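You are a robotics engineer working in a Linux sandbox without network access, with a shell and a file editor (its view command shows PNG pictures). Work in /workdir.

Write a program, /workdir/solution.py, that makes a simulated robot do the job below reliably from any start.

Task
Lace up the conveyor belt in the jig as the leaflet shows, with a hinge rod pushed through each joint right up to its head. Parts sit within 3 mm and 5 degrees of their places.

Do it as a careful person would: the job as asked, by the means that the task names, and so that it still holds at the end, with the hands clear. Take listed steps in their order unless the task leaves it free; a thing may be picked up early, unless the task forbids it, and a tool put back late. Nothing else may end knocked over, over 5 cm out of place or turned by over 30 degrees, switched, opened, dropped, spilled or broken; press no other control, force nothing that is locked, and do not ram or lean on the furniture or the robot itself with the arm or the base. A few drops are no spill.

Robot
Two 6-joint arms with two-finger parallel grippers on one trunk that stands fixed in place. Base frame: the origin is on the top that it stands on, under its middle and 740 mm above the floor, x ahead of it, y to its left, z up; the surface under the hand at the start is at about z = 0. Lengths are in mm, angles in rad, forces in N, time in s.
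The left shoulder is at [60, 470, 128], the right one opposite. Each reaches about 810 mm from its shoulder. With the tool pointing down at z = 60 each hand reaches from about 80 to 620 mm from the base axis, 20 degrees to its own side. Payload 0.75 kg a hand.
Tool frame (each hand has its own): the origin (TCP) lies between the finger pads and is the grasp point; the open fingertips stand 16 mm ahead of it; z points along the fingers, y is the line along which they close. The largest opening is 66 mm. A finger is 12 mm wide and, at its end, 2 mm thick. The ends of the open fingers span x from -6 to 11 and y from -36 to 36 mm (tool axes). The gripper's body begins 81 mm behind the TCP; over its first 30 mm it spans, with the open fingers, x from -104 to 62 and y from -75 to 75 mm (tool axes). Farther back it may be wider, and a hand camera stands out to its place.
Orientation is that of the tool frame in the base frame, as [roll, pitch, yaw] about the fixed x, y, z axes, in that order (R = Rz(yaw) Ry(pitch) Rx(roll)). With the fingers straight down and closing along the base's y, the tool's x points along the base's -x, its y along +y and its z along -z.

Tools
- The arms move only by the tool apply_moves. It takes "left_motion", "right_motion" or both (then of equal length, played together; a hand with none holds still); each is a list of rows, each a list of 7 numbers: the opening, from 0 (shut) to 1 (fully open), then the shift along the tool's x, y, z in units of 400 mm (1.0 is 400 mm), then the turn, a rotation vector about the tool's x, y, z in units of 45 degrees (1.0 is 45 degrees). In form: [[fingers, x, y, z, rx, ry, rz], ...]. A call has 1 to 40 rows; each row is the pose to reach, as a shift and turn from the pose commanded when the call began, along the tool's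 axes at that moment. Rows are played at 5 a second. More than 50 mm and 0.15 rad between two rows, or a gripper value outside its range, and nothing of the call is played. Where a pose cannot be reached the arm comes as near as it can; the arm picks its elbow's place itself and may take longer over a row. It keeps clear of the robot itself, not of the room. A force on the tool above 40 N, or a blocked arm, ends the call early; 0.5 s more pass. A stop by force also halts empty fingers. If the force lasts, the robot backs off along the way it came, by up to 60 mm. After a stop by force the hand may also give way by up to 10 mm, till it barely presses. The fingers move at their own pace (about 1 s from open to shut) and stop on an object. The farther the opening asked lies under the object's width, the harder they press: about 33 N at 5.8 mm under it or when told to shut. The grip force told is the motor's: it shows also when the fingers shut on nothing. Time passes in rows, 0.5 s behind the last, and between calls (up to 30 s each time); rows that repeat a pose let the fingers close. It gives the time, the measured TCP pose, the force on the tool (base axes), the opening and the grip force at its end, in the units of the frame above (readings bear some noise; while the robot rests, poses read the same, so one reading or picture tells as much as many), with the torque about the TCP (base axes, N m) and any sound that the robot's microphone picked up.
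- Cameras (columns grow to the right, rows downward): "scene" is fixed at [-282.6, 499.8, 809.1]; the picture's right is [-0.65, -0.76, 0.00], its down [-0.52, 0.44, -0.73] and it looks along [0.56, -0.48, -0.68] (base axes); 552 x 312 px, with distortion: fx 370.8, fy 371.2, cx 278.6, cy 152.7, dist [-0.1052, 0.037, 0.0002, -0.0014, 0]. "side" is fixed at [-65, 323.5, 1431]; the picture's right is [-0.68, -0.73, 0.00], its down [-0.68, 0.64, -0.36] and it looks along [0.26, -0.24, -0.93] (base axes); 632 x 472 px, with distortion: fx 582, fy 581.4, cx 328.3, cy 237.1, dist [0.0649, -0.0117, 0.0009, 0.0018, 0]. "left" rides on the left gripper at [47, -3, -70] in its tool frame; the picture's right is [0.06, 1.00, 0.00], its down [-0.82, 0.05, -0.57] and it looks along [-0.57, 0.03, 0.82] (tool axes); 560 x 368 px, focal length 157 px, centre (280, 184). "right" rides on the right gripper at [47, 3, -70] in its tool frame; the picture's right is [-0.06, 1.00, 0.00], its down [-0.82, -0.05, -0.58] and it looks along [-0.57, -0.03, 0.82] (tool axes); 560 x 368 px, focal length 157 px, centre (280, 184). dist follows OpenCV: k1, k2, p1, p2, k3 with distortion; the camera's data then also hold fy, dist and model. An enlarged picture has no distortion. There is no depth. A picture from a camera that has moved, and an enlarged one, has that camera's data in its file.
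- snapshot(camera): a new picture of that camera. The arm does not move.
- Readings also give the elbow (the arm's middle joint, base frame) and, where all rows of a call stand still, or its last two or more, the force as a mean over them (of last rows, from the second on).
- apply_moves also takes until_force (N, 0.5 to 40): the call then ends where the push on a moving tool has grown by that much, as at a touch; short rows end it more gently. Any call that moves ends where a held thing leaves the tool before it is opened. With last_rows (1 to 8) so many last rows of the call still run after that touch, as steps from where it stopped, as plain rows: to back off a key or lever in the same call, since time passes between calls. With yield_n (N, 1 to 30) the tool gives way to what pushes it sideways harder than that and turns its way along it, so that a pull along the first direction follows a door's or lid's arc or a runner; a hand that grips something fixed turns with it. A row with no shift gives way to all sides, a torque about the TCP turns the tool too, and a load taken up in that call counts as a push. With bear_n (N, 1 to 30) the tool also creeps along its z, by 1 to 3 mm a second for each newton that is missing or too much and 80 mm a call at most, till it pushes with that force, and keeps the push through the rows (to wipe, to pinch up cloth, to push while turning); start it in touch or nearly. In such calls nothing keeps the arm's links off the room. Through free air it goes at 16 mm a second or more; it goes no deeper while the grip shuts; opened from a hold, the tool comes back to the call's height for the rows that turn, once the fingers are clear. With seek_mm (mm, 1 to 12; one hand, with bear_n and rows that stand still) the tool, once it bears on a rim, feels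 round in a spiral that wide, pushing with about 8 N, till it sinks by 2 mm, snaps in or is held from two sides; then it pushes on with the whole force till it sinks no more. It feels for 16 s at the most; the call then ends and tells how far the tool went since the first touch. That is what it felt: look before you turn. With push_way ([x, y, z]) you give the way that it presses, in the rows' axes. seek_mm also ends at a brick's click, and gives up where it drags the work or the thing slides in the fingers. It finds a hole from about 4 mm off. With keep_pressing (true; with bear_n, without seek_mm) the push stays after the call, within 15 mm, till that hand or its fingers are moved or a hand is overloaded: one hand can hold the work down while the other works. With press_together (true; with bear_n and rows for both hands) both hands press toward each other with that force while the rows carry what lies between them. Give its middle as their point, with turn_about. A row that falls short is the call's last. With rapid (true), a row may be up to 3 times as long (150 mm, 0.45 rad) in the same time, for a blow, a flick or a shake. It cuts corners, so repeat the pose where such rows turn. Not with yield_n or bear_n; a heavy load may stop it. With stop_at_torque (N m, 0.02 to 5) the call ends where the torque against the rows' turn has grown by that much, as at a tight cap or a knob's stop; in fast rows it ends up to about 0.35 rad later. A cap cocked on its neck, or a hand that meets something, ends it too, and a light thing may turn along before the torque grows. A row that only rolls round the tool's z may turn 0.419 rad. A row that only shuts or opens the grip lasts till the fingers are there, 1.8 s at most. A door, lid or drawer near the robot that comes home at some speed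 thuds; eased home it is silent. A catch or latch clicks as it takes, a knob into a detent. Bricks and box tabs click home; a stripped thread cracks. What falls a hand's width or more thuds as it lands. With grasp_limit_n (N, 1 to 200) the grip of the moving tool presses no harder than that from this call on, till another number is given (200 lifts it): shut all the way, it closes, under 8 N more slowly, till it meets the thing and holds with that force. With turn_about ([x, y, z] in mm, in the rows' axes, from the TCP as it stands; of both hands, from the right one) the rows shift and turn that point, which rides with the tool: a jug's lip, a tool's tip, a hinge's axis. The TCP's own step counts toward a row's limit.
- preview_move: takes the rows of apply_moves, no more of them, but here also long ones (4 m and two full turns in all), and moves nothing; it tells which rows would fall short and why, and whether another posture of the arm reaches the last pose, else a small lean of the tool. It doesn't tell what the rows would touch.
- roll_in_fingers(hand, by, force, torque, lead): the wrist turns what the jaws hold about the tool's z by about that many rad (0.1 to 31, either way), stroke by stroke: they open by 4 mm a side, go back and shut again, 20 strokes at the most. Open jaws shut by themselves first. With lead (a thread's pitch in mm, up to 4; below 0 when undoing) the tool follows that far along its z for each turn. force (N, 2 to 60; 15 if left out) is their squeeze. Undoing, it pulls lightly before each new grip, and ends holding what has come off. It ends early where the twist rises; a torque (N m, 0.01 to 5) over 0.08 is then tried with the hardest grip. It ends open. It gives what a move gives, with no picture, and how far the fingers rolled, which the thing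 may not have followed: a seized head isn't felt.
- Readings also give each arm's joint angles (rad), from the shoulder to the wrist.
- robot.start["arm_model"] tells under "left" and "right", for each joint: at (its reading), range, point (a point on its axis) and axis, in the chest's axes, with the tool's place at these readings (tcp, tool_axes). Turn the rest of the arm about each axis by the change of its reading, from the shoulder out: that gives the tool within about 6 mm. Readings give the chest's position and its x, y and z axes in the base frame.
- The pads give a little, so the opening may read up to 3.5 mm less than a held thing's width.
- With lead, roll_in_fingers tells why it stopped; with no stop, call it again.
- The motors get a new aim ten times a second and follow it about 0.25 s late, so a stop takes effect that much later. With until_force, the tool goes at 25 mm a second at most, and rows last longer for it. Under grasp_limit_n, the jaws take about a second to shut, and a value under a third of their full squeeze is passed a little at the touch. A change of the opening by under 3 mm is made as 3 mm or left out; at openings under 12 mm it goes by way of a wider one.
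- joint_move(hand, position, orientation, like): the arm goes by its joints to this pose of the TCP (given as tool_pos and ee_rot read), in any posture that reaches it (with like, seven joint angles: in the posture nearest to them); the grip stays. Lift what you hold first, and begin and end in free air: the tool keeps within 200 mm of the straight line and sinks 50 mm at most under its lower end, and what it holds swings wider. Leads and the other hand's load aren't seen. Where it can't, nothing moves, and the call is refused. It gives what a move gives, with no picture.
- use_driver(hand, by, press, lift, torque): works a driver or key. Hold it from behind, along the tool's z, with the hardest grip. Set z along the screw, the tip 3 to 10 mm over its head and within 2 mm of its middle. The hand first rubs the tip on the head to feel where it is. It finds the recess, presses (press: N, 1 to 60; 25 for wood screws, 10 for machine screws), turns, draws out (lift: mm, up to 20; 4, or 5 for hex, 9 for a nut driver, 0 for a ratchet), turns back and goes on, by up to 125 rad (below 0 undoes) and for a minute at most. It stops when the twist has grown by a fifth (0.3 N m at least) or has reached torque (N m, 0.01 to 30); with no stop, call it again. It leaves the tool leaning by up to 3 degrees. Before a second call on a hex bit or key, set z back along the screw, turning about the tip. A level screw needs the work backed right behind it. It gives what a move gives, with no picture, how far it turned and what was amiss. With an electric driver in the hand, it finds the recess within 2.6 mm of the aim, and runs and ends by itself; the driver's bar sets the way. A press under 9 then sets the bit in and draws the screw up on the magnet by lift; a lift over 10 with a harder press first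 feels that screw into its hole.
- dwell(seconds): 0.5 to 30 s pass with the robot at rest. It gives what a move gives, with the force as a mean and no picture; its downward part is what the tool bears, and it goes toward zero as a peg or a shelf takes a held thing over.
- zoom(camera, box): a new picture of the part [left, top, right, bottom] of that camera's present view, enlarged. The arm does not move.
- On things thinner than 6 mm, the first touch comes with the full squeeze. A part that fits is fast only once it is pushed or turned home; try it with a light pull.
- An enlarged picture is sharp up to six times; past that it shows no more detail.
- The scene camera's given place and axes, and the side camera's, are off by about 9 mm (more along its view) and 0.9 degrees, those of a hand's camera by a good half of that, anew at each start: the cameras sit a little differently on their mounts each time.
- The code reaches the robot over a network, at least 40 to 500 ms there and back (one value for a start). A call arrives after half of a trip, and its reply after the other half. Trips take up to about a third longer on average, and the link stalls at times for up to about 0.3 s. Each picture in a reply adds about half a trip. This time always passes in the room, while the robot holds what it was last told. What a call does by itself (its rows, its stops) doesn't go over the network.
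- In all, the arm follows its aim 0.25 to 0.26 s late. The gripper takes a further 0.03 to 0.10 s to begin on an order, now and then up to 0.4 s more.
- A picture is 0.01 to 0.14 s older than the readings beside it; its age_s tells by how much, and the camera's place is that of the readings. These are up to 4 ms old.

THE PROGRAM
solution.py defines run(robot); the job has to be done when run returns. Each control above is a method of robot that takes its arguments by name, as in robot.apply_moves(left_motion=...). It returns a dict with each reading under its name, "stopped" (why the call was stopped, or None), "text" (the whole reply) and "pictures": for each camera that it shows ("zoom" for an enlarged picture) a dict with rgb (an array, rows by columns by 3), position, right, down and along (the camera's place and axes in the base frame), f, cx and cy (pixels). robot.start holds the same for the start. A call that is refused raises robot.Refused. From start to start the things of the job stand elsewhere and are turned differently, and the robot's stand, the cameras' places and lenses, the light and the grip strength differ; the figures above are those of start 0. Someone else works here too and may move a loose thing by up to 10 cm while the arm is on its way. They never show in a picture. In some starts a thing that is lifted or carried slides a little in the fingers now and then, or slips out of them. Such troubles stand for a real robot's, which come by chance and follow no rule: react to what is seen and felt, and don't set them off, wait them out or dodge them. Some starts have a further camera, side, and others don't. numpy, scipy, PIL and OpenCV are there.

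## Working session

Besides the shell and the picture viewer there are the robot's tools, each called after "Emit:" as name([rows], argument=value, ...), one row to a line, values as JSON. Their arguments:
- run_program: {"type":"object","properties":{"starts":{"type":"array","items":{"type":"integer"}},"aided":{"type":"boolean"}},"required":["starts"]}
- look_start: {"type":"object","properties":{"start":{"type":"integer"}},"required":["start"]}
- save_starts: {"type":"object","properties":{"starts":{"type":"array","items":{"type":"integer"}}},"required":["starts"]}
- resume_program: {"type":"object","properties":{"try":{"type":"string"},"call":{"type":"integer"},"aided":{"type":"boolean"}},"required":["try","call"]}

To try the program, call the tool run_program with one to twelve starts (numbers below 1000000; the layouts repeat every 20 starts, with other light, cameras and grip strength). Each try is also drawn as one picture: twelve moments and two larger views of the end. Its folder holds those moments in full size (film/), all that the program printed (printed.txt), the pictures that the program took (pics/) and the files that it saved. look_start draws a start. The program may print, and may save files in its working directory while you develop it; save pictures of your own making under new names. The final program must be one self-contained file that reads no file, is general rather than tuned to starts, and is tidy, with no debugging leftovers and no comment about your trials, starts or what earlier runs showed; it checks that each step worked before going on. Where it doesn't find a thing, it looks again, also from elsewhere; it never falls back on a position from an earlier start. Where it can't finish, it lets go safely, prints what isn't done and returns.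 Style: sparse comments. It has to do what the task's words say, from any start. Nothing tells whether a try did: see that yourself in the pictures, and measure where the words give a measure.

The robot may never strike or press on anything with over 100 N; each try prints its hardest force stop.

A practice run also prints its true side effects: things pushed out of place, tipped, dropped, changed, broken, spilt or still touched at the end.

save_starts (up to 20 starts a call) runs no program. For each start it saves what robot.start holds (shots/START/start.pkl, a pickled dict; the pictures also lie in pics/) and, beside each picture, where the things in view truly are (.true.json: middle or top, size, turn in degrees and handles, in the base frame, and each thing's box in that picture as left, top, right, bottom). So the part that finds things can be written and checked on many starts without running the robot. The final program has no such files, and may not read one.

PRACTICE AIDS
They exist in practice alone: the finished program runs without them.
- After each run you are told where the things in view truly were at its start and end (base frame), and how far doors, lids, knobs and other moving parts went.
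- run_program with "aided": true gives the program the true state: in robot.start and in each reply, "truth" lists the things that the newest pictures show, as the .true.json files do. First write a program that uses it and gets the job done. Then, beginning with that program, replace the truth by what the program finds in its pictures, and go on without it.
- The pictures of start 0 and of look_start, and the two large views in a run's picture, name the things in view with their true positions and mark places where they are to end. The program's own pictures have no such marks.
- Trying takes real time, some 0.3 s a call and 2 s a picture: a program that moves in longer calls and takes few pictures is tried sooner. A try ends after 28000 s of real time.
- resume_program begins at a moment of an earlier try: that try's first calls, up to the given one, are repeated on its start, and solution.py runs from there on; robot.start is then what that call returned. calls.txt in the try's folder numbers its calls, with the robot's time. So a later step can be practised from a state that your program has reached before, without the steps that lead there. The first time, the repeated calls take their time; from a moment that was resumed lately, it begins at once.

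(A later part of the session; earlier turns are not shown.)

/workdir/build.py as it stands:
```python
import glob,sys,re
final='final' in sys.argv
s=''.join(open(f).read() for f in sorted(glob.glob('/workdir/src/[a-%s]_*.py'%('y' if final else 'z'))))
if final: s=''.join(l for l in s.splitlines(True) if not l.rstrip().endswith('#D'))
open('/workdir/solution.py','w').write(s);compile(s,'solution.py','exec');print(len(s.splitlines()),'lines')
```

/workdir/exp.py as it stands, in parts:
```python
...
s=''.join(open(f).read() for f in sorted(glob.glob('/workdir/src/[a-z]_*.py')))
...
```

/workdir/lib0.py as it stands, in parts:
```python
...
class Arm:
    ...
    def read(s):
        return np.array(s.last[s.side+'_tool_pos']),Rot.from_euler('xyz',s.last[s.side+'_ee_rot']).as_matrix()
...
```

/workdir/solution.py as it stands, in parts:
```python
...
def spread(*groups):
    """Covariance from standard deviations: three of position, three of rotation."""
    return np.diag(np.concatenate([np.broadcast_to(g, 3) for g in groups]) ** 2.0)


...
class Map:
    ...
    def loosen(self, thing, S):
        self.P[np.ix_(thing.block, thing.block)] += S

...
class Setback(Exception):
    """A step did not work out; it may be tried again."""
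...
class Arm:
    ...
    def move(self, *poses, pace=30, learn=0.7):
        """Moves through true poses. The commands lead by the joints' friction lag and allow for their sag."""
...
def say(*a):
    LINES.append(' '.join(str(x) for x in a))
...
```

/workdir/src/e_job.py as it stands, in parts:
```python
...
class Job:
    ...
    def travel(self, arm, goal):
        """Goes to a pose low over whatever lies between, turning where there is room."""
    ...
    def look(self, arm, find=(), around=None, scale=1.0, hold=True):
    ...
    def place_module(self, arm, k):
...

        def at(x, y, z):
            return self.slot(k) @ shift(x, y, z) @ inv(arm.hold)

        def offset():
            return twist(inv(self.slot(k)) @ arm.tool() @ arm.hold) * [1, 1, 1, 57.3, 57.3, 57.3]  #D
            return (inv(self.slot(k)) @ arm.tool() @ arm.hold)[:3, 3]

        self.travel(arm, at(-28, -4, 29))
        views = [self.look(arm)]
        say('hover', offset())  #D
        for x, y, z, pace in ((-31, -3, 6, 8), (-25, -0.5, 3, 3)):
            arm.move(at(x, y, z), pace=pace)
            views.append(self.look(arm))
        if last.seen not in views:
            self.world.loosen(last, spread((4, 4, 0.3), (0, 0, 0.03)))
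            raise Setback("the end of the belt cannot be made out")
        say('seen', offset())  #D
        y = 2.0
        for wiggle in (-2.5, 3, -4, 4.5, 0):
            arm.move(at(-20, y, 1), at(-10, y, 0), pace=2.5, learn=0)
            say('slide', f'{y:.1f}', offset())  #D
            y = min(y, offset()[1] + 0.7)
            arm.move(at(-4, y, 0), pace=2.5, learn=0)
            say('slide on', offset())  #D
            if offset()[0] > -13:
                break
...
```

```bash
cd /workdir; python - <<'EOF'
p='src/e_job.py'; s=open(p).read()
old='''        self.travel(arm, at(-28, -4, 29))
        views = [self.look(arm)]
        say('hover', offset())  #D
        for x, y, z, pace in ((-31, -3, 6, 8), (-25, -0.5, 3, 3)):
            arm.move(at(x, y, z), pace=pace)
            views.append(self.look(arm))
        if last.seen not in views:
            self.world.loosen(last, spread((4, 4, 0.3), (0, 0, 0.03)))
            raise Setback("the end of the belt cannot be made out")
        say('seen', offset())  #D
'''
new='''        for x, z in ((-28, 29), (-17, 38), (-24, 70), (-45, 55)):
            self.travel(arm, at(x, -4, z))
            if self.look(arm) is last.seen:
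                break
            say('hover, unseen', offset())  #D
            world.loosen(last, spread((2, 2, 0.1), (0, 0, 0.015)))
        else:
            raise Setback("the end of the belt cannot be made out")
        say('hover', offset())  #D
        arm.move(at(-29, -4, 24), at(-31, -3, 6), pace=8)
        self.look(arm)
        arm.move(at(-25, -0.5, 3), pace=3)
        self.look(arm)
        say('seen', offset())  #D
'''
assert old in s
open(p,'w').write(s.replace(old,new))
EOF
cat e9.py; cat exp.py; cat sm.sh; python build.py; grep -c "" solution.py
```

```text
# drop injection: PLAN = {(what, k): row budget}
import random
_grasp, _play = Arm.grasp, Arm.play
STATE = dict(count={}, budget=None)
def make_plan(robot):
    rnd = random.Random(int(abs(robot.start['left_tool_pos'][0] * 1000 + robot.start['right_tool_pos'][1] * 77)) + SEED)
    return {('white', rnd.randint(1, 2)): rnd.randint(4, 22), ('white', rnd.randint(4, 5)): rnd.randint(4, 40)}
SEED = 0
def grasp(self, thing, T, low, high):
    _grasp(self, thing, T, low, high)
    n = STATE['count'][thing.colour] = STATE['count'].get(thing.colour, 0) + 1
    STATE['budget'] = STATE['plan'].get((thing.colour, n))
def play(self, commands):
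    b = STATE['budget']
    if self.held and b is not None:
        if b < len(commands):
            STATE['budget'] = None
            if b: _play(self, commands[:b])
            say('DROP', self.held.kind, desc(self.tool() @ self.hold).round())
            self.note(self.robot.apply_moves(**{self.side + '_motion': [[0.45, 0, 0, 0, 0, 0, 0]] * 2}))
            self.width, self.opening = 0.0, 30
            if self.dropped(): raise Setback('the part slipped out of the hand')
            say('not dropped'); return _play(self, commands[b:])
        STATE['budget'] = b - len(commands)
    _play(self, commands)
Arm.grasp, Arm.play = grasp, play
_run0 = _run
def _run(robot):
    STATE['plan'] = make_plan(robot); say('PLAN', STATE['plan']); _run0(robot)
import sys,glob
s=''.join(open(f).read() for f in sorted(glob.glob('/workdir/src/[a-z]_*.py')))
s+='\n'+open(sys.argv[1]).read()
open('/workdir/solution.py','w').write(s);compile(s,'solution.py','exec')
#!/bin/bash
# summary of runs: sm.sh 019
for d in /workdir/runs/$1_start*; do echo "== $(basename $d): $(tail -1 $d/printed.txt | cut -c1-100)"; grep -E "^(SETBACK|REVERSED|REAIM|DROP|STOP|found|aside|Trace|[A-Za-z]*Error)" $d/log.txt | grep -v "slipped out" | cut -c1-100 | uniq -c | head -${2:-16}
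echo "   slides:$(grep -E '^(seen|slide [-0-9])' $d/log.txt | awk '/^seen/{printf " "; next} {printf "|"}') joints: $(grep -c '^joint' $d/log.txt) sticks: $(awk '/^in /&&$5<$2-5{printf "%s ",$2}' $d/log.txt) gaps: $(grep '^gap' $d/log.txt | awk '{if($2>12)printf "L ";else printf "%.1f ", $2}') $(grep ^stretch $d/log.txt | cut -c1-14)"; done
1631 lines
1631
```

```bash
cd /workdir; sed -i 's/for x, z in ((-28, 29), (-17, 38), (-24, 70), (-45, 55)):/for x, z in ((-28, 29), (-17, 38), (-24, 70)):/' src/e_job.py; echo 'LEAN_COSTS.update({15: 20, 24: 23, 8: 14, 0: 0, 33: 28})' > e11.py; python exp.py e11.py; grep -n "(-17, 38)" solution.py
```

```text
1233:        for x, z in ((-28, 29), (-17, 38), (-24, 70)):
```

Emit:
run_program(starts=[110,130,95,96])

```text
start 110: the program ran to its end; ended at 622 s after 368 calls; force stops 0; side effects: none; picture: runs/034_start110/film.png
truly, at the start (base frame, mm): flight module middle [347.0, 328.0, 26.0], turned 20.0 degrees; hinge rod middle [247.0, -470.0, 25.0], turned 18.0 degrees; flat belt module middle [38.0, 119.0, 8.0], turned -158.0 degrees; hinge rod middle [282.0, -459.0, 25.0], turned -162.0 degrees; flat belt module middle [181.0, 142.0, 8.0], turned -92.0 degrees; hinge rod middle [315.0, -448.0, 25.0], turned -162.0 degrees; flight module middle [341.0, 180.0, 26.0], turned -89.0 degrees; hinge rod middle [348.0, -438.0, 25.0], turned -162.0 degrees; flat belt module middle [260.0, 157.0, 8.0], turned -91.0 degrees; hinge rod middle [382.0, -427.0, 25.0], turned -162.0 degrees; rod rack middle [315.0, -449.0, 13.0], turned -72.0 degrees; leaflet middle [489.0, -75.0, 133.0], turned -90.0 degrees; family tray lid middle [205.0, 745.0, 14.0], turned 0.0 degrees
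truly, at the end (base frame, mm): flight module middle [268.0, -44.0, 54.0], turned 90.0 degrees; hinge rod middle [286.0, -48.0, 36.0], turned 0.0 degrees; flat belt module middle [230.0, -44.0, 36.0], turned -90.0 degrees; hinge rod middle [249.0, -48.0, 35.0], turned -180.0 degrees; flat belt module middle [192.0, -44.0, 36.0], turned -90.0 degrees; hinge rod middle [211.0, -47.0, 35.0], turned 180.0 degrees; flight module middle [154.0, -44.0, 54.0], turned -91.0 degrees; hinge rod middle [173.0, -47.0, 35.0], turned 180.0 degrees; flat belt module middle [116.0, -44.0, 36.0], turned -90.0 degrees; hinge rod middle [135.0, -47.0, 35.0], turned 179.0 degrees; rod rack middle [312.0, -450.0, 13.0], turned -74.0 degrees; leaflet middle [489.0, -75.0, 133.0], turned -90.0 degrees; family tray lid middle [205.0, 745.0, 14.0], turned 0.0 degrees
Setback: the part is no longer where it was
The belt is laced.

start 130: the program ran to its end; ended at 617 s after 379 calls; force stops 0; side effects: none; picture: runs/034_start130/film.png
truly, at the start (base frame, mm): flight module middle [347.0, 328.0, 26.0], turned 20.0 degrees; hinge rod middle [247.0, -470.0, 25.0], turned 18.0 degrees; flat belt module middle [38.0, 119.0, 8.0], turned -158.0 degrees; hinge rod middle [282.0, -459.0, 25.0], turned -162.0 degrees; flat belt module middle [181.0, 142.0, 8.0], turned -92.0 degrees; hinge rod middle [315.0, -448.0, 25.0], turned -162.0 degrees; flight module middle [341.0, 180.0, 26.0], turned -89.0 degrees; hinge rod middle [348.0, -438.0, 25.0], turned -162.0 degrees; flat belt module middle [260.0, 157.0, 8.0], turned -91.0 degrees; hinge rod middle [382.0, -427.0, 25.0], turned -162.0 degrees; rod rack middle [315.0, -449.0, 13.0], turned -72.0 degrees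; leaflet middle [489.0, -75.0, 133.0], turned -90.0 degrees
truly, at the end (base frame, mm): flight module middle [267.0, -44.0, 54.0], turned 90.0 degrees; hinge rod middle [286.0, -48.0, 36.0], turned 0.0 degrees; flat belt module middle [230.0, -44.0, 36.0], turned -90.0 degrees; hinge rod middle [248.0, -47.0, 35.0], turned 180.0 degrees; flat belt module middle [192.0, -44.0, 36.0], turned -90.0 degrees; hinge rod middle [211.0, -48.0, 35.0], turned 180.0 degrees; flight module middle [155.0, -44.0, 54.0], turned -90.0 degrees; hinge rod middle [174.0, -48.0, 35.0], turned 180.0 degrees; flat belt module middle [117.0, -44.0, 36.0], turned -90.0 degrees; hinge rod middle [136.0, -47.0, 35.0], turned 180.0 degrees; rod rack middle [311.0, -450.0, 13.0], turned -73.0 degrees; leaflet middle [489.0, -75.0, 133.0], turned -90.0 degrees; family tray lid middle [205.0, 745.0, 14.0], turned 0.0 degrees
The belt is laced.

start 95: the program ran to its end; ended at 660 s after 392 calls; force stops 0; side effects: none; picture: runs/034_start95/film.png
truly, at the start (base frame, mm): flight module middle [276.0, 372.0, 26.0], turned 175.0 degrees; hinge rod middle [288.0, -291.0, 25.0], turned -35.0 degrees; flat belt module middle [118.0, 113.0, 8.0], turned -5.0 degrees; hinge rod middle [318.0, -312.0, 25.0], turned 145.0 degrees; flat belt module middle [267.0, 138.0, 8.0], turned -84.0 degrees; hinge rod middle [347.0, -332.0, 25.0], turned 145.0 degrees; flight module middle [408.0, 346.0, 26.0], turned 94.0 degrees; hinge rod middle [375.0, -352.0, 25.0], turned 145.0 degrees; flat belt module middle [351.0, 152.0, 8.0], turned -92.0 degrees; hinge rod middle [404.0, -373.0, 25.0], turned 145.0 degrees; rod rack middle [346.0, -332.0, 13.0], turned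 -125.0 degrees
truly, at the end (base frame, mm): flight module middle [366.0, -44.0, 54.0], turned -91.0 degrees; hinge rod middle [309.0, -47.0, 35.0], turned -1.0 degrees; flat belt module middle [215.0, -44.0, 36.0], turned -91.0 degrees; hinge rod middle [271.0, -47.0, 35.0], turned 179.0 degrees; flat belt module middle [328.0, -44.0, 36.0], turned -91.0 degrees; hinge rod middle [234.0, -47.0, 35.0], turned 179.0 degrees; flight module middle [253.0, -44.0, 54.0], turned 89.0 degrees; hinge rod middle [385.0, -48.0, 36.0], turned 180.0 degrees; flat belt module middle [290.0, -44.0, 36.0], turned -91.0 degrees; hinge rod middle [347.0, -47.0, 35.0], turned 179.0 degrees; rod rack middle [345.0, -332.0, 13.0], turned -125.0 degrees; family tray lid middle [305.0, 745.0, 14.0], turned 0.0 degrees
Setback: the part slipped out of the hand
The belt is laced.

start 96: the program ran to its end; ended at 783 s after 381 calls; force stops 0; side effects: none; picture: runs/034_start96/film.png
truly, at the start (base frame, mm): flight module middle [295.0, 365.0, 26.0], turned 80.0 degrees; hinge rod middle [208.0, -402.0, 25.0], turned 28.0 degrees; flat belt module middle [115.0, 175.0, 8.0], turned 36.0 degrees; hinge rod middle [240.0, -384.0, 25.0], turned -152.0 degrees; flat belt module middle [269.0, 173.0, 8.0], turned -88.0 degrees; hinge rod middle [271.0, -368.0, 25.0], turned -152.0 degrees; flight module middle [493.0, 259.0, 26.0], turned 134.0 degrees; hinge rod middle [302.0, -351.0, 25.0], turned -152.0 degrees; flat belt module middle [363.0, 118.0, 8.0], turned -94.0 degrees; hinge rod middle [333.0, -335.0, 25.0], turned -152.0 degrees; rod rack middle [271.0, -369.0, 13.0], turned -62.0 degrees; leaflet middle [582.0, -89.0, 133.0], turned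 -90.0 degrees
truly, at the end (base frame, mm): flight module middle [367.0, -44.0, 54.0], turned -91.0 degrees; hinge rod middle [235.0, -48.0, 35.0], turned -1.0 degrees; flat belt module middle [328.0, -44.0, 36.0], turned -91.0 degrees; hinge rod middle [272.0, -47.0, 35.0], turned 179.0 degrees; flat belt module middle [291.0, -44.0, 36.0], turned -91.0 degrees; hinge rod middle [309.0, -46.0, 35.0], turned 179.0 degrees; flight module middle [253.0, -44.0, 54.0], turned -91.0 degrees; hinge rod middle [347.0, -47.0, 35.0], turned 179.0 degrees; flat belt module middle [216.0, -44.0, 36.0], turned -91.0 degrees; hinge rod middle [386.0, -48.0, 36.0], turned 180.0 degrees; rod rack middle [269.0, -369.0, 13.0], turned -62.0 degrees; family tray lid middle [305.0, 745.0, 14.0], turned 0.0 degrees; leaflet middle [582.0, -89.0, 133.0], turned -90.0 degrees
The belt is laced.
```

```bash
cd /workdir; ./sm.sh 034; grep -B2 -A6 "unseen" runs/034_*/log.txt | cut -c1-200; for d in runs/034_*; do echo -n "$d: "; grep -B1 "^hover" $d/log.txt | grep "call" | sed 's/.*call [0-9]* [lr]//' | awk '{printf "[%s] ", $1}'; echo; grep ^grip $d/log.txt | cut -c1-100; done
```

```text
== 034_start110: The belt is laced.
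      1 SETBACK advance (1,) the part is no longer where it was 
   slides: | | | | | joints: 13 sticks:  gaps: L 0.4 L 0.2 L -0.4 L -0.0 L 0.3 0.3 0.7 0.0 0.1 0.1  stretch 1.0
== 034_start130: The belt is laced.
   slides: | | | | | joints: 13 sticks:  gaps: L -0.0 L 0.0 L -0.1 L -0.1 L -0.1 -0.0 1.0 -0.0 0.6 0.7 -0.2  stretch 0.6
== 034_start95: The belt is laced.
      1 STOP 39 stopped in row 9 (left hand): the held thing left the tool; the commanded pose is now the me
      1 found flight[271. 267.   1.  -1.   1.  93.]
   slides: | | | | | joints: 13 sticks:  gaps: L -0.1 L -0.1 L -0.0 L 0.2 L 0.2 -0.1 0.2 0.1 0.2 0.4  stretch -2.4
== 034_start96: The belt is laced.
   slides: | | | | | joints: 16 sticks:  gaps: L -0.2 L -0.2 L -0.4 L -0.1 L -0.1 0.2 0.0 1.0 -0.1 0.6 0.7  stretch -0.3
runs/034_start110/log.txt-hold 0.80 n 364 [ 0.  -0.   0.   0.1  0.1 -0. ] w 17.3
runs/034_start110/log.txt-  [49] call 166 l
runs/034_start110/log.txt:hover, unseen [-26.9  -2.4  26.1   0.2   0.1  -0.3]
runs/034_start110/log.txt-route [20.6]
runs/034_start110/log.txt-hold 0.87 n 343 [-0.1 -0.  -0.  -0.  -0.1  0. ] w 17.3
runs/034_start110/log.txt-  [50] call 168 l flat2:0.85/46/s0.1
runs/034_start110/log.txt-hover [-17.   -4.   39.1   0.   -0.   -0.2]
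runs/034_start110/log.txt-hold 0.77 n 346 [ 0.   0.   0.  -0.   0.1  0. ] w 17.3
runs/034_start110/log.txt-  [51] call 170 l
--
runs/034_start110/log.txt-hold 0.82 n 327 [ 0.1  0.  -0.1 -0.  -0.   0. ] w 17.3
runs/034_start110/log.txt-  [66] call 215 l
runs/034_start110/log.txt:hover, unseen [-29.7  -5.3  28.5  -0.1  -0.1  -0.5]
runs/034_start110/log.txt-route [0.9]
runs/034_start110/log.txt-hold 0.78 n 262 [-0.2  0.   0.  -0.   0.1 -0.1] w 17.3
runs/034_start110/log.txt-  [67] call 217 l flight4:0.89/55/s0.2
runs/034_start110/log.txt-hover [-17.   -0.6  32.3   0.7   0.1   0.3]
runs/034_start110/log.txt-hold 0.79 n 313 [ 0.1 -0.  -0.1  0.  -0.1  0.1] w 17.3
runs/034_start110/log.txt-  [68] call 219 l
runs/034_start110: [end0:0.77/50/s0.5] [flight1:0.82/73/s0.5] [] [flat2:0.85/46/s0.1] [flat3:0.82/72/s0.5] [] [flight4:0.89/55/s0.2] 
grip left [353. 329.   0.   0.  -0. -71.] [9.5, 8] cost 14
grip left [434. 375.  -0.   0.   0. -70.] [9.5, 8] cost 23
grip left [ 39. 122.  -0.  -0.  -0. -69.] [9.5, 0] cost 0
grip left [183. 142.  -0.   0.  -0.  -3.] [9.5, 0] cost 0
grip left [343. 178.  -0.   0.   0.   0.] [-28.5, 8] cost 23
grip left [262. 156.   0.  -0.   0.  -2.] [-28.5, 0] cost 14
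runs/034_start130: [end0:0.90/63/s0.9] [flight1:0.83/103/s0.7] [flat2:0.82/93/s0.9] [flat3:0.87/100/s0.9] [flight4:0.83/83/s0.9] 
grip left [353. 328.  -0.   0.  -0. -71.] [9.5, 8] cost 14
grip left [ 38. 123.  -0.   0.  -0. -70.] [9.5, 0] cost 0
grip left [184. 142.  -0.   0.  -0.  -4.] [9.5, 0] cost 0
grip left [344. 178.  -0.   0.   0.   0.] [-28.5, 8] cost 23
grip left [263. 157.   0.   0.   0.  -2.] [-28.5, 0] cost 20
runs/034_start95: [end0:0.85/114/s0.4] [flight1:0.84/69/s0.6] [flat2:0.84/74/s1.1] [flat3:0.86/85/s0.7] [flight4:0.85/102/s0.7] 
grip left [266. 373.   0.   0.   0.  85.] [9.5, 8] cost 14
grip left [271. 267.   1.   1.  -1. -87.] [9.5, 8] cost 14
grip left [258. 138.   0.  -0.   0.   7.] [9.5, 0] cost 0
grip left [341. 152.   0.   0.   0.  -2.] [9.5, 0] cost 0
grip left [398. 347.   0.  -0.   0.   4.] [9.5, 8] cost 14
grip left [108. 112.  -0.   0.  -0.  86.] [9.5, 0] cost 0
runs/034_start96: [end0:0.81/81/s0.4] [flight1:0.82/82/s0.9] [flat2:0.93/39/s0.8] [flat3:0.81/108/s0.9] [flight4:0.81/54/s0.9] 
grip left [294. 367.   0.  -0.   0. 169.] [9.5, 8] cost 15
grip left [111. 173.   0.   0.   0. 126.] [9.5, 0] cost 0
grip left [264. 169.  -0.   0.   0.   1.] [9.5, 0] cost 0
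grip left [ 490.  253.    0.   -0.   -0. -137.] [9.5, 8] cost 15
grip left [358. 113.  -0.  -0.   0.  -5.] [9.5, 0] cost 0
```

```bash
cd /workdir; python build.py; rm -rf src_bak6; cp -r src src_bak6
```

```text
1631 lines
```

Emit:
run_program(starts=[97,98,99,120,121,122,123,124,125,126,127,150])

```text
start 97: the program ran to its end; ended at 668 s after 406 calls; force stops 0; side effects: none; picture: runs/035_start97/film.png
truly, at the start (base frame, mm): flight module middle [208.0, 374.0, 26.0], turned -161.0 degrees; hinge rod middle [308.0, -260.0, 25.0], turned 8.0 degrees; flat belt module middle [98.0, 131.0, 8.0], turned 159.0 degrees; hinge rod middle [344.0, -255.0, 25.0], turned -172.0 degrees; flat belt module middle [288.0, 228.0, 8.0], turned -62.0 degrees; hinge rod middle [379.0, -250.0, 25.0], turned -172.0 degrees; flight module middle [614.0, 245.0, 26.0], turned -2.0 degrees; hinge rod middle [413.0, -245.0, 25.0], turned -172.0 degrees; flat belt module middle [398.0, 160.0, 8.0], turned -89.0 degrees; hinge rod middle [448.0, -240.0, 25.0], turned -172.0 degrees; rod rack middle [378.0, -251.0, 13.0], turned -82.0 degrees
truly, at the end (base frame, mm): flight module middle [417.0, 6.0, 54.0], turned 89.0 degrees; hinge rod middle [359.0, 3.0, 35.0], turned -1.0 degrees; flat belt module middle [341.0, 6.0, 36.0], turned -91.0 degrees; hinge rod middle [322.0, 3.0, 35.0], turned 179.0 degrees; flat belt module middle [378.0, 6.0, 36.0], turned -91.0 degrees; hinge rod middle [284.0, 3.0, 35.0], turned 179.0 degrees; flight module middle [303.0, 6.0, 54.0], turned 89.0 degrees; hinge rod middle [397.0, 3.0, 35.0], turned 179.0 degrees; flat belt module middle [266.0, 6.0, 36.0], turned -91.0 degrees; hinge rod middle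 [436.0, 2.0, 36.0], turned 180.0 degrees; rod rack middle [372.0, -252.0, 13.0], turned -83.0 degrees
Setback: the part is no longer where it was
Setback: the part slipped out of the hand
The belt is laced.

start 98: the program ran to its end; ended at 610 s after 364 calls; force stops 0; side effects: none; picture: runs/035_start98/film.png
truly, at the start (base frame, mm): flight module middle [243.0, 332.0, 26.0], turned 154.0 degrees; hinge rod middle [187.0, -353.0, 25.0], turned 14.0 degrees; flat belt module middle [139.0, 96.0, 8.0], turned -135.0 degrees; hinge rod middle [222.0, -344.0, 25.0], turned -166.0 degrees; flat belt module middle [276.0, 156.0, 8.0], turned -90.0 degrees; hinge rod middle [256.0, -335.0, 25.0], turned -166.0 degrees; flight module middle [455.0, 302.0, 26.0], turned 15.0 degrees; hinge rod middle [290.0, -327.0, 25.0], turned -166.0 degrees; flat belt module middle [367.0, 157.0, 8.0], turned 73.0 degrees; hinge rod middle [324.0, -319.0, 25.0], turned -166.0 degrees; rod rack middle [255.0, -336.0, 13.0], turned -76.0 degrees; family tray lid middle [305.0, 745.0, 14.0], turned 0.0 degrees
truly, at the end (base frame, mm): flight module middle [368.0, -44.0, 54.0], turned -90.0 degrees; hinge rod middle [235.0, -47.0, 35.0], turned 0.0 degrees; flat belt module middle [330.0, -44.0, 36.0], turned -90.0 degrees; hinge rod middle [273.0, -47.0, 35.0], turned 180.0 degrees; flat belt module middle [292.0, -44.0, 36.0], turned -90.0 degrees; hinge rod middle [311.0, -47.0, 35.0], turned -180.0 degrees; flight module middle [254.0, -44.0, 54.0], turned 90.0 degrees; hinge rod middle [349.0, -48.0, 35.0], turned -180.0 degrees; flat belt module middle [216.0, -44.0, 36.0], turned 90.0 degrees; hinge rod middle [386.0, -48.0, 36.0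], turned 180.0 degrees; rod rack middle [252.0, -337.0, 13.0], turned -76.0 degrees; family tray lid middle [305.0, 745.0, 14.0], turned 0.0 degrees
The belt is laced.

start 99: the program ran to its end; ended at 705 s after 395 calls; force stops 0; side effects: none; picture: runs/035_start99/film.png
truly, at the start (base frame, mm): flight module middle [224.0, 328.0, 26.0], turned 163.0 degrees; hinge rod middle [288.0, -353.0, 25.0], turned 38.0 degrees; flat belt module middle [126.0, 110.0, 8.0], turned 36.0 degrees; hinge rod middle [317.0, -330.0, 25.0], turned -142.0 degrees; flat belt module middle [263.0, 174.0, 8.0], turned -89.0 degrees; hinge rod middle [344.0, -309.0, 25.0], turned -142.0 degrees; flight module middle [557.0, 219.0, 26.0], turned 7.0 degrees; hinge rod middle [372.0, -287.0, 25.0], turned -142.0 degrees; flat belt module middle [379.0, 143.0, 8.0], turned -107.0 degrees; hinge rod middle [400.0, -266.0, 25.0], turned -142.0 degrees; rod rack middle [344.0, -310.0, 13.0], turned -52.0 degrees; probe chart middle [584.0, -905.0, 133.0], turned -90.0 degrees
truly, at the end (base frame, mm): flight module middle [367.0, -44.0, 54.0], turned -90.0 degrees; hinge rod middle [274.0, -47.0, 35.0], turned 0.0 degrees; flat belt module middle [330.0, -44.0, 36.0], turned 90.0 degrees; hinge rod middle [311.0, -47.0, 35.0], turned -180.0 degrees; flat belt module middle [292.0, -44.0, 36.0], turned -90.0 degrees; hinge rod middle [349.0, -47.0, 35.0], turned 180.0 degrees; flight module middle [255.0, -44.0, 54.0], turned 90.0 degrees; hinge rod middle [386.0, -48.0, 36.0], turned -180.0 degrees; flat belt module middle [217.0, -44.0, 36.0], turned -90.0 degrees; hinge rod middle [236.0, -47.0, 35.0], turned -180.0 degrees; rod rack middle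 [338.0, -312.0, 13.0], turned -53.0 degrees; family tray lid middle [305.0, 745.0, 14.0], turned 0.0 degrees
Setback: the bore cannot be made out
Setback: the joint is not closed
The belt is laced.

start 120: the program ran to its end; ended at 642 s after 373 calls; force stops 0; side effects: none; picture: runs/035_start120/film.png
truly, at the start (base frame, mm): flight module middle [263.0, 316.0, 26.0], turned 25.0 degrees; hinge rod middle [349.0, -331.0, 25.0], turned -29.0 degrees; flat belt module middle [153.0, 104.0, 8.0], turned 46.0 degrees; hinge rod middle [381.0, -349.0, 25.0], turned 151.0 degrees; flat belt module middle [325.0, 160.0, 8.0], turned -77.0 degrees; hinge rod middle [412.0, -366.0, 25.0], turned 151.0 degrees; flight module middle [500.0, 170.0, 26.0], turned -92.0 degrees; hinge rod middle [442.0, -383.0, 25.0], turned 151.0 degrees; flat belt module middle [421.0, 208.0, 8.0], turned -93.0 degrees; hinge rod middle [473.0, -400.0, 25.0], turned 151.0 degrees; rod rack middle [411.0, -366.0, 13.0], turned -119.0 degrees; family tray lid middle [355.0, 745.0, 14.0], turned 0.0 degrees
truly, at the end (base frame, mm): flight module middle [417.0, -44.0, 54.0], turned -90.0 degrees; hinge rod middle [360.0, -47.0, 35.0], turned 0.0 degrees; flat belt module middle [380.0, -44.0, 36.0], turned 90.0 degrees; hinge rod middle [322.0, -48.0, 35.0], turned 180.0 degrees; flat belt module middle [341.0, -44.0, 36.0], turned -91.0 degrees; hinge rod middle [284.0, -47.0, 35.0], turned 179.0 degrees; flight module middle [303.0, -44.0, 54.0], turned -91.0 degrees; hinge rod middle [436.0, -48.0, 36.0], turned 180.0 degrees; flat belt module middle [265.0, -44.0, 36.0], turned -91.0 degrees; hinge rod middle [399.0, -47.0, 35.0], turned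 180.0 degrees; rod rack middle [406.0, -365.0, 13.0], turned -120.0 degrees; family tray lid middle [355.0, 745.0, 14.0], turned 0.0 degrees
The belt is laced.

start 121: the program ran to its end; ended at 725 s after 372 calls; force stops 0; side effects: none; picture: runs/035_start121/film.png
truly, at the start (base frame, mm): flight module middle [295.0, 432.0, 26.0], turned -147.0 degrees; hinge rod middle [256.0, -262.0, 25.0], turned -11.0 degrees; flat belt module middle [175.0, 269.0, 8.0], turned 101.0 degrees; hinge rod middle [292.0, -269.0, 25.0], turned 169.0 degrees; flat belt module middle [267.0, 202.0, 8.0], turned -97.0 degrees; hinge rod middle [326.0, -275.0, 25.0], turned 169.0 degrees; flight module middle [450.0, 296.0, 26.0], turned 87.0 degrees; hinge rod middle [361.0, -282.0, 25.0], turned 169.0 degrees; flat belt module middle [357.0, 231.0, 8.0], turned -90.0 degrees; hinge rod middle [395.0, -288.0, 25.0], turned 169.0 degrees; rod rack middle [326.0, -276.0, 13.0], turned -101.0 degrees; probe chart middle [584.0, -855.0, 133.0], turned -90.0 degrees; leaflet middle [568.0, -78.0, 133.0], turned -92.0 degrees
truly, at the end (base frame, mm): flight module middle [368.0, 6.0, 54.0], turned 90.0 degrees; hinge rod middle [273.0, 3.0, 35.0], turned -1.0 degrees; flat belt module middle [330.0, 6.0, 36.0], turned -90.0 degrees; hinge rod middle [235.0, 3.0, 35.0], turned 179.0 degrees; flat belt module middle [292.0, 6.0, 36.0], turned -91.0 degrees; hinge rod middle [311.0, 3.0, 35.0], turned -180.0 degrees; flight module middle [254.0, 6.0, 54.0], turned 89.0 degrees; hinge rod middle [349.0, 3.0, 35.0], turned -180.0 degrees; flat belt module middle [216.0, 6.0, 36.0], turned -91.0 degrees; hinge rod middle [386.0, 2.0, 36.0],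 turned 180.0 degrees; rod rack middle [324.0, -276.0, 13.0], turned -101.0 degrees
Setback: the part is no longer where it was
The belt is laced.

start 122: the program ran to its end; ended at 617 s after 369 calls; force stops 0; side effects: none; picture: runs/035_start122/film.png
truly, at the start (base frame, mm): flight module middle [332.0, 437.0, 26.0], turned 32.0 degrees; hinge rod middle [264.0, -263.0, 25.0], turned -11.0 degrees; flat belt module middle [108.0, 170.0, 8.0], turned 134.0 degrees; hinge rod middle [299.0, -270.0, 25.0], turned 169.0 degrees; flat belt module middle [273.0, 232.0, 8.0], turned -76.0 degrees; hinge rod middle [334.0, -277.0, 25.0], turned 169.0 degrees; flight module middle [500.0, 220.0, 26.0], turned -92.0 degrees; hinge rod middle [368.0, -284.0, 25.0], turned 169.0 degrees; flat belt module middle [393.0, 234.0, 8.0], turned -65.0 degrees; hinge rod middle [402.0, -290.0, 25.0], turned 169.0 degrees; rod rack middle [333.0, -277.0, 13.0], turned -101.0 degrees
truly, at the end (base frame, mm): flight module middle [417.0, 6.0, 54.0], turned 89.0 degrees; hinge rod middle [284.0, 3.0, 35.0], turned -1.0 degrees; flat belt module middle [379.0, 6.0, 36.0], turned -91.0 degrees; hinge rod middle [322.0, 3.0, 35.0], turned 179.0 degrees; flat belt module middle [342.0, 6.0, 36.0], turned -91.0 degrees; hinge rod middle [360.0, 3.0, 35.0], turned 179.0 degrees; flight module middle [303.0, 6.0, 54.0], turned -91.0 degrees; hinge rod middle [398.0, 3.0, 35.0], turned 180.0 degrees; flat belt module middle [265.0, 6.0, 36.0], turned -91.0 degrees; hinge rod middle [436.0, 2.0, 36.0], turned 180.0 degrees; rod rack middle [328.0, -278.0, 13.0], turned -102.0 degrees
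The belt is laced.

start 123: the program ran to its end; ended at 678 s after 368 calls; force stops 0; side effects: none; picture: runs/035_start123/film.png
truly, at the start (base frame, mm): flight module middle [350.0, 436.0, 26.0], turned -27.0 degrees; hinge rod middle [219.0, -227.0, 25.0], turned 11.0 degrees; flat belt module middle [176.0, -65.0, 8.0], turned 179.0 degrees; hinge rod middle [255.0, -219.0, 25.0], turned -169.0 degrees; flat belt module middle [319.0, 283.0, 8.0], turned -68.0 degrees; hinge rod middle [289.0, -213.0, 25.0], turned -169.0 degrees; flight module middle [508.0, 324.0, 26.0], turned -173.0 degrees; hinge rod middle [324.0, -206.0, 25.0], turned -169.0 degrees; flat belt module middle [41.0, 224.0, 8.0], turned -173.0 degrees; hinge rod middle [358.0, -199.0, 25.0], turned -169.0 degrees; rod rack middle [289.0, -213.0, 13.0], turned -79.0 degrees; probe chart middle [534.0, -805.0, 133.0], turned -90.0 degrees
truly, at the end (base frame, mm): flight module middle [318.0, 56.0, 54.0], turned 90.0 degrees; hinge rod middle [224.0, 52.0, 35.0], turned 0.0 degrees; flat belt module middle [168.0, 55.0, 36.0], turned 90.0 degrees; hinge rod middle [261.0, 53.0, 35.0], turned -180.0 degrees; flat belt module middle [243.0, 56.0, 36.0], turned -90.0 degrees; hinge rod middle [187.0, 52.0, 35.0], turned -180.0 degrees; flight module middle [205.0, 56.0, 54.0], turned -90.0 degrees; hinge rod middle [336.0, 52.0, 36.0], turned 180.0 degrees; flat belt module middle [280.0, 56.0, 36.0], turned 90.0 degrees; hinge rod middle [299.0, 53.0, 35.0], turned 180.0 degrees; rod rack middle [284.0, -215.0, 13.0], turned -80.0 degrees
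The belt is laced.

start 124: the program ran to its end; ended at 943 s after 484 calls; force stops 0; side effects: none; picture: runs/035_start124/film.png
truly, at the start (base frame, mm): flight module middle [294.0, 396.0, 26.0], turned 5.0 degrees; hinge rod middle [326.0, -268.0, 25.0], turned -9.0 degrees; flat belt module middle [91.0, 56.0, 8.0], turned -87.0 degrees; hinge rod middle [362.0, -273.0, 25.0], turned 171.0 degrees; flat belt module middle [424.0, -126.0, 8.0], turned -8.0 degrees; hinge rod middle [397.0, -278.0, 25.0], turned 171.0 degrees; flight module middle [556.0, 315.0, 26.0], turned 177.0 degrees; hinge rod middle [432.0, -283.0, 25.0], turned 171.0 degrees; flat belt module middle [285.0, 256.0, 8.0], turned 167.0 degrees; hinge rod middle [466.0, -288.0, 25.0], turned 171.0 degrees; rod rack middle [396.0, -279.0, 13.0], turned -99.0 degrees
truly, at the end (base frame, mm): flight module middle [418.0, 6.0, 54.0], turned -90.0 degrees; hinge rod middle [361.0, 3.0, 35.0], turned 0.0 degrees; flat belt module middle [267.0, 6.0, 36.0], turned 90.0 degrees; hinge rod middle [323.0, 3.0, 35.0], turned -180.0 degrees; flat belt module middle [343.0, 6.0, 36.0], turned -90.0 degrees; hinge rod middle [286.0, 3.0, 35.0], turned -180.0 degrees; flight module middle [305.0, 6.0, 54.0], turned -90.0 degrees; hinge rod middle [436.0, 2.0, 36.0], turned 180.0 degrees; flat belt module middle [380.0, 6.0, 36.0], turned -90.0 degrees; hinge rod middle [399.0, 3.0, 35.0], turned 180.0 degrees; rod rack middle [397.0, -279.0, 13.0], turned -97.0 degrees
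Setback: the part slipped out of the hand
Setback: the module is of the other kind
Setback: no flat module was found
The belt is laced.

start 125: the program ran to its end; ended at 707 s after 365 calls; force stops 0; side effects: none; picture: runs/035_start125/film.png
truly, at the start (base frame, mm): flight module middle [379.0, 362.0, 26.0], turned 3.0 degrees; hinge rod middle [288.0, -431.0, 25.0], turned 20.0 degrees; flat belt module middle [208.0, 236.0, 8.0], turned -81.0 degrees; hinge rod middle [322.0, -418.0, 25.0], turned -160.0 degrees; flat belt module middle [127.0, 51.0, 8.0], turned 83.0 degrees; hinge rod middle [355.0, -406.0, 25.0], turned -160.0 degrees; flight module middle [444.0, 225.0, 26.0], turned -88.0 degrees; hinge rod middle [388.0, -394.0, 25.0], turned -160.0 degrees; flat belt module middle [343.0, 165.0, 8.0], turned -73.0 degrees; hinge rod middle [421.0, -382.0, 25.0], turned -160.0 degrees; rod rack middle [355.0, -407.0, 13.0], turned -70.0 degrees; probe chart middle [584.0, -855.0, 133.0], turned -90.0 degrees
truly, at the end (base frame, mm): flight module middle [367.0, 6.0, 54.0], turned 90.0 degrees; hinge rod middle [311.0, 3.0, 35.0], turned 0.0 degrees; flat belt module middle [330.0, 6.0, 36.0], turned -90.0 degrees; hinge rod middle [274.0, 3.0, 35.0], turned 180.0 degrees; flat belt module middle [217.0, 6.0, 36.0], turned 90.0 degrees; hinge rod middle [235.0, 3.0, 35.0], turned 180.0 degrees; flight module middle [255.0, 6.0, 54.0], turned -90.0 degrees; hinge rod middle [386.0, 2.0, 36.0], turned 180.0 degrees; flat belt module middle [292.0, 6.0, 36.0], turned -90.0 degrees; hinge rod middle [349.0, 2.0, 35.0], turned -180.0 degrees; rod rack middle [351.0, -407.0, 13.0], turned -70.0 degrees
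Setback: the part is no longer where it was
The belt is laced.

start 126: the program ran to its end; ended at 687 s after 394 calls; force stops 0; side effects: none; picture: runs/035_start126/film.png
truly, at the start (base frame, mm): flight module middle [432.0, 466.0, 26.0], turned 121.0 degrees; hinge rod middle [281.0, -268.0, 25.0], turned 20.0 degrees; flat belt module middle [240.0, 263.0, 8.0], turned -89.0 degrees; hinge rod middle [315.0, -255.0, 25.0], turned -160.0 degrees; flat belt module middle [93.0, 167.0, 8.0], turned -95.0 degrees; hinge rod middle [348.0, -243.0, 25.0], turned -160.0 degrees; flight module middle [351.0, 224.0, 26.0], turned 107.0 degrees; hinge rod middle [381.0, -231.0, 25.0], turned -160.0 degrees; flat belt module middle [360.0, -76.0, 8.0], turned 173.0 degrees; hinge rod middle [414.0, -219.0, 25.0], turned -160.0 degrees; rod rack middle [348.0, -244.0, 13.0], turned -70.0 degrees; leaflet middle [614.0, -17.0, 133.0], turned -92.0 degrees
truly, at the end (base frame, mm): flight module middle [417.0, 56.0, 54.0], turned 90.0 degrees; hinge rod middle [285.0, 53.0, 35.0], turned 0.0 degrees; flat belt module middle [342.0, 56.0, 36.0], turned -90.0 degrees; hinge rod middle [324.0, 53.0, 35.0], turned -180.0 degrees; flat belt module middle [380.0, 56.0, 36.0], turned -90.0 degrees; hinge rod middle [361.0, 53.0, 35.0], turned -180.0 degrees; flight module middle [305.0, 56.0, 54.0], turned 90.0 degrees; hinge rod middle [398.0, 53.0, 35.0], turned 180.0 degrees; flat belt module middle [266.0, 56.0, 36.0], turned 90.0 degrees; hinge rod middle [436.0, 52.0, 36.0], turned 0.0 degrees; rod rack middle [348.0, -243.0, 13.0], turned -69.0 degrees
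The belt is laced.

start 127: the program ran to its end; ended at 591 s after 362 calls; force stops 0; side effects: none; picture: runs/035_start127/film.png
truly, at the start (base frame, mm): flight module middle [241.0, 410.0, 26.0], turned 130.0 degrees; hinge rod middle [197.0, -331.0, 25.0], turned -14.0 degrees; flat belt module middle [125.0, 100.0, 8.0], turned 29.0 degrees; hinge rod middle [232.0, -340.0, 25.0], turned 166.0 degrees; flat belt module middle [303.0, 224.0, 8.0], turned -73.0 degrees; hinge rod middle [266.0, -348.0, 25.0], turned 166.0 degrees; flight module middle [550.0, 275.0, 26.0], turned -115.0 degrees; hinge rod middle [300.0, -357.0, 25.0], turned 166.0 degrees; flat belt module middle [398.0, 175.0, 8.0], turned 90.0 degrees; hinge rod middle [334.0, -365.0, 25.0], turned 166.0 degrees; rod rack middle [265.0, -349.0, 13.0], turned -104.0 degrees
truly, at the end (base frame, mm): flight module middle [417.0, 6.0, 54.0], turned -91.0 degrees; hinge rod middle [284.0, 3.0, 35.0], turned -1.0 degrees; flat belt module middle [342.0, 6.0, 36.0], turned 89.0 degrees; hinge rod middle [322.0, 3.0, 35.0], turned 179.0 degrees; flat belt module middle [379.0, 6.0, 36.0], turned -91.0 degrees; hinge rod middle [360.0, 3.0, 35.0], turned 180.0 degrees; flight module middle [303.0, 6.0, 54.0], turned -91.0 degrees; hinge rod middle [398.0, 3.0, 35.0], turned 180.0 degrees; flat belt module middle [265.0, 6.0, 36.0], turned 89.0 degrees; hinge rod middle [436.0, 2.0, 36.0], turned 180.0 degrees; rod rack middle [262.0, -348.0, 13.0], turned -103.0 degrees
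The belt is laced.

start 150: the program ran to its end; ended at 711 s after 386 calls; force stops 0; side effects: none; picture: runs/035_start150/film.png
truly, at the start (base frame, mm): flight module middle [347.0, 328.0, 26.0], turned 20.0 degrees; hinge rod middle [247.0, -470.0, 25.0], turned 18.0 degrees; flat belt module middle [38.0, 119.0, 8.0], turned -158.0 degrees; hinge rod middle [282.0, -459.0, 25.0], turned -162.0 degrees; flat belt module middle [181.0, 142.0, 8.0], turned -92.0 degrees; hinge rod middle [315.0, -448.0, 25.0], turned -162.0 degrees; flight module middle [341.0, 180.0, 26.0], turned -89.0 degrees; hinge rod middle [348.0, -438.0, 25.0], turned -162.0 degrees; flat belt module middle [260.0, 157.0, 8.0], turned -91.0 degrees; hinge rod middle [382.0, -427.0, 25.0], turned -162.0 degrees; rod rack middle [315.0, -449.0, 13.0], turned -72.0 degrees; leaflet middle [489.0, -75.0, 133.0], turned -90.0 degrees
truly, at the end (base frame, mm): flight module middle [268.0, -44.0, 54.0], turned 90.0 degrees; hinge rod middle [249.0, -47.0, 35.0], turned 0.0 degrees; flat belt module middle [116.0, -44.0, 36.0], turned 90.0 degrees; hinge rod middle [286.0, -48.0, 36.0], turned 180.0 degrees; flat belt module middle [230.0, -44.0, 36.0], turned -90.0 degrees; hinge rod middle [135.0, -47.0, 35.0], turned 179.0 degrees; flight module middle [154.0, -44.0, 54.0], turned -90.0 degrees; hinge rod middle [211.0, -47.0, 35.0], turned 180.0 degrees; flat belt module middle [193.0, -44.0, 36.0], turned -90.0 degrees; hinge rod middle [174.0, -48.0, 35.0], turned 180.0 degrees; rod rack middle [313.0, -449.0, 13.0], turned -73.0 degrees; leaflet middle [489.0, -75.0, 133.0], turned -90.0 degrees; family tray lid middle [205.0, 745.0, 14.0], turned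 0.0 degrees
Setback: the part is no longer where it was
The belt is laced.
```

```bash
cd /workdir; ./sm.sh 035 | cut -c1-170; grep -n -B14 -A22 "other kind" runs/035_start124/log.txt | cut -c1-200
```

```text
== 035_start120: The belt is laced.
   slides: | | | | | joints: 18 sticks:  gaps: L -0.0 L -0.0 L -0.1 L 0.0 L -0.2 -0.1 0.0 0.1 0.4 0.1  stretch 0.3
== 035_start121: The belt is laced.
      1 found flat[ 81. 256.   2.   0.  -1.  -1.]
      1 SETBACK advance (3,) the part is no longer where it was 
   slides: | | | | | joints: 13 sticks:  gaps: L 0.5 L 0.5 L 0.5 L 0.5 L 0.3 0.4 0.6 0.6 1.9 0.8 0.4  stretch 1.2
== 035_start122: The belt is laced.
   slides: | | | | | joints: 13 sticks: 62 81 100  gaps: L 0.1 L -0.0 L 0.2 L 0.5 L 0.3 0.6 -0.0 0.7 0.6 0.3  stretch 0.2
== 035_start123: The belt is laced.
   slides: | | | | | joints: 13 sticks:  gaps: L 0.2 L -0.1 L 0.2 L 0.1 L -0.1 0.1 0.7 0.3 0.4 0.2  stretch -1.0
== 035_start124: The belt is laced.
      1 REAIM
      1 STOP 185 stopped in row 5 (left hand): the held thing left the tool; the commanded pose is now the m
      1 found flight[106.  62.   2.   1.   5.   6.]
      1 SETBACK advance (5,) the module is of the other kind 
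      1 SETBACK advance (7,) no flat module was found 
   slides: | | | | | joints: 13 sticks:  gaps: L 3.0 -0.4 L -0.2 L -0.2 L -0.0 L -0.1 -0.1 -0.3 0.3 1.5 -0.1 0.1  stretch 3.2
== 035_start125: The belt is laced.
      1 SETBACK advance (1,) the part is no longer where it was 
      1 REAIM
   slides: | | | | | joints: 13 sticks:  gaps: L 0.2 L 0.1 L 0.1 L 0.2 L 0.1 -0.0 0.8 0.2 -0.0 -0.3  stretch 1.6
== 035_start126: The belt is laced.
   slides: | | | | | joints: 13 sticks:  gaps: L L 9.6 L L -0.4 L -0.2 L 0.2 L -0.1 L -0.2 -0.2 -0.2 -0.0 0.8 0.3  stretch 1.2
== 035_start127: The belt is laced.
   slides: | | | | | joints: 13 sticks:  gaps: L 0.1 L -0.0 L 0.2 L 0.3 L 0.5 0.1 0.2 -0.0 0.5 0.5  stretch 0.4
== 035_start150: The belt is laced.
      1 found flat[ 26. 189.   2.  -0.   1. 101.]
      1 SETBACK advance (3,) the part is no longer where it was 
   slides: | | | | | joints: 14 sticks:  gaps: L 0.7 L 0.4 L 0.2 L -0.1 L -0.1 0.5 0.5 -0.1 0.8 -0.3  stretch 1.0
== 035_start97: The belt is laced.
      2 REAIM
      1 SETBACK advance (5,) the part is no longer where it was 
      1 STOP 201 stopped in row 5 (left hand): the held thing left the tool; the commanded pose is now the m
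      1 found flat[607. 247.  -2.  -1.  -1. -92.]
   slides: | | | | | joints: 14 sticks:  gaps: L -0.0 L -0.2 L 0.2 L 0.1 L 0.2 -0.2 0.0 -0.0 0.2 -0.1  stretch -1.1
== 035_start98: The belt is laced.
   slides: | | | | | joints: 13 sticks:  gaps: L -0.2 L -0.1 L 0.1 L -0.2 L -0.1 -0.2 0.0 -0.1 -0.1 -0.0  stretch 0.6
== 035_start99: The belt is laced.
      1 REAIM
      1 SETBACK advance (2,) the bore cannot be made out 
      1 SETBACK advance (10,) the joint is not closed 
   slides: | | | | | joints: 18 sticks:  gaps: L 0.1 L 0.2 L 0.1 L 0.3 L 0.3 0.1 0.2 0.2 0.2 0.1  stretch 2.1
205-   fallen flight [107.  63.   0.   0.   0.   8.] [106.  62.   2.   1.   5.   7.] 38.6 0.90 166
206-   fallen flat [103.  62.  10.  -0.  30.   8.] [106.  62.   2.   0.   3.   6.] 32.1 0.91 153
207-   fallen flat [ 104.   80.   16. -180.    0. -172.] [ 105.   80.   19.  180.   -3. -174.] 30.4 0.70 124
208-   fallen flat [107.  62.  18.  14.   0.   8.] [106.  62.   2.   0.   3.   6.] 28.6 0.92 154
209-   fallen flat [ 107.   62.   18.  -14.    0. -172.] [ 106.   62.    2.   -0.   -3. -174.] 28.6 0.92 154
210-   fallen flight [107.  62.  18.  14.   0.   8.] [106.  62.   2.   1.   5.   6.] 28.4 0.92 164
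211-   fallen flight [ 107.   62.   18.  -14.    0. -172.] [ 106.   62.    2.   -1.   -5. -174.] 28.4 0.92 164
212-   fallen flight [ 108.   61.   10.    0.   30. -172.] [ 109.   61.    3.   -1.   29. -174.] 26.6 0.61 97
213-   fallen flat [103.  61.  24.  16.  29.  15.] [106.  62.   2.   0.   3.   6.] 25.7 0.92 154
214-  [56] call 190 l flat2:0.96/23/s0.5 flat:1.00/22/s1.1 flight*:0.90/166/s0.0
215-found flight[106.  62.   2.   1.   5.   6.]
216-grip left [550. 328.  -0.   0.  -0. -92.] [9.5, 15] cost 0
217-route [14.4]
218-  [57] call 193 l flat:0.90/182/s1.0
219:SETBACK advance (5,) the module is of the other kind 
220-grip right [ 427. -118.    0.    0.    0.   84.] [9.5, 15] cost 10
221-route [13.7]
222-route [25.9]
223-  [58] call 199 r flat:0.94/189/s1.0 rod:0.90/71/s1.6 rod:0.89/65/s1.0 rod:0.65/11/s1.1 rod*:0.65/11/s1.1
224-  [59] call 201 r flat:0.94/260/s1.3 rod:0.91/81/s1.6 rod:0.87/71/s0.8 rod:0.54/12/s1.1 rod*:0.48/11/s0.7
225-  [60] call 204 r flat:0.94/346/s1.4 rod:0.97/63/s1.1
226-pick err [ 0.8 -0.3 -1.1] [ 427.4 -117.8    0.1    0.     0.2   83.7]
227-width 17.8
228-hold 0.93 n 348 [-0.7  0.9 -0.2 -0.  -0.2 -0.2] w 17.8
229-  [61] call 207 r rod:0.84/74/s1.0 rod:0.83/42/s0.2
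230-route [5.]
231-hold 0.95 n 325 [-0.   0.   0.  -0.1 -0.1 -0. ] w 17.8
232-  [62] call 211 r flat2:0.85/79/s1.1 flight:0.48/31/s1.5 flight*:0.14/9/s0.6
233-hover [-28.1  -3.4  24.7  -0.2  -0.3  -0.1]
234-hold 0.95 n 352 [-0.  0. -0.  0. -0.  0.] w 17.8
235-  [63] call 213 r flat2:0.79/85/s0.4 flight:0.54/38/s1.9 flight*:0.54/38/s1.9
236-hold 0.94 n 345 [-0.  0.  0. -0. -0.  0.] w 17.8
237-  [64] call 215 r flat2:0.72/71/s0.4 flat2*:0.72/71/s0.4 flight:0.59/36/s1.9 flight*:0.59/36/s1.9
238-seen [-27.3  -0.6   4.1   0.3  -0.    0.1]
239-slide 2.0 [-11.2  -0.8  -0.7  -0.6   0.3  -0.1]
240-slide on [-4.4 -0.5 -0.6 -0.4  0.3 -0.2]
241-slide home [-0.9 -0.4 -0.5 -0.4  0.3 -0.1]
```

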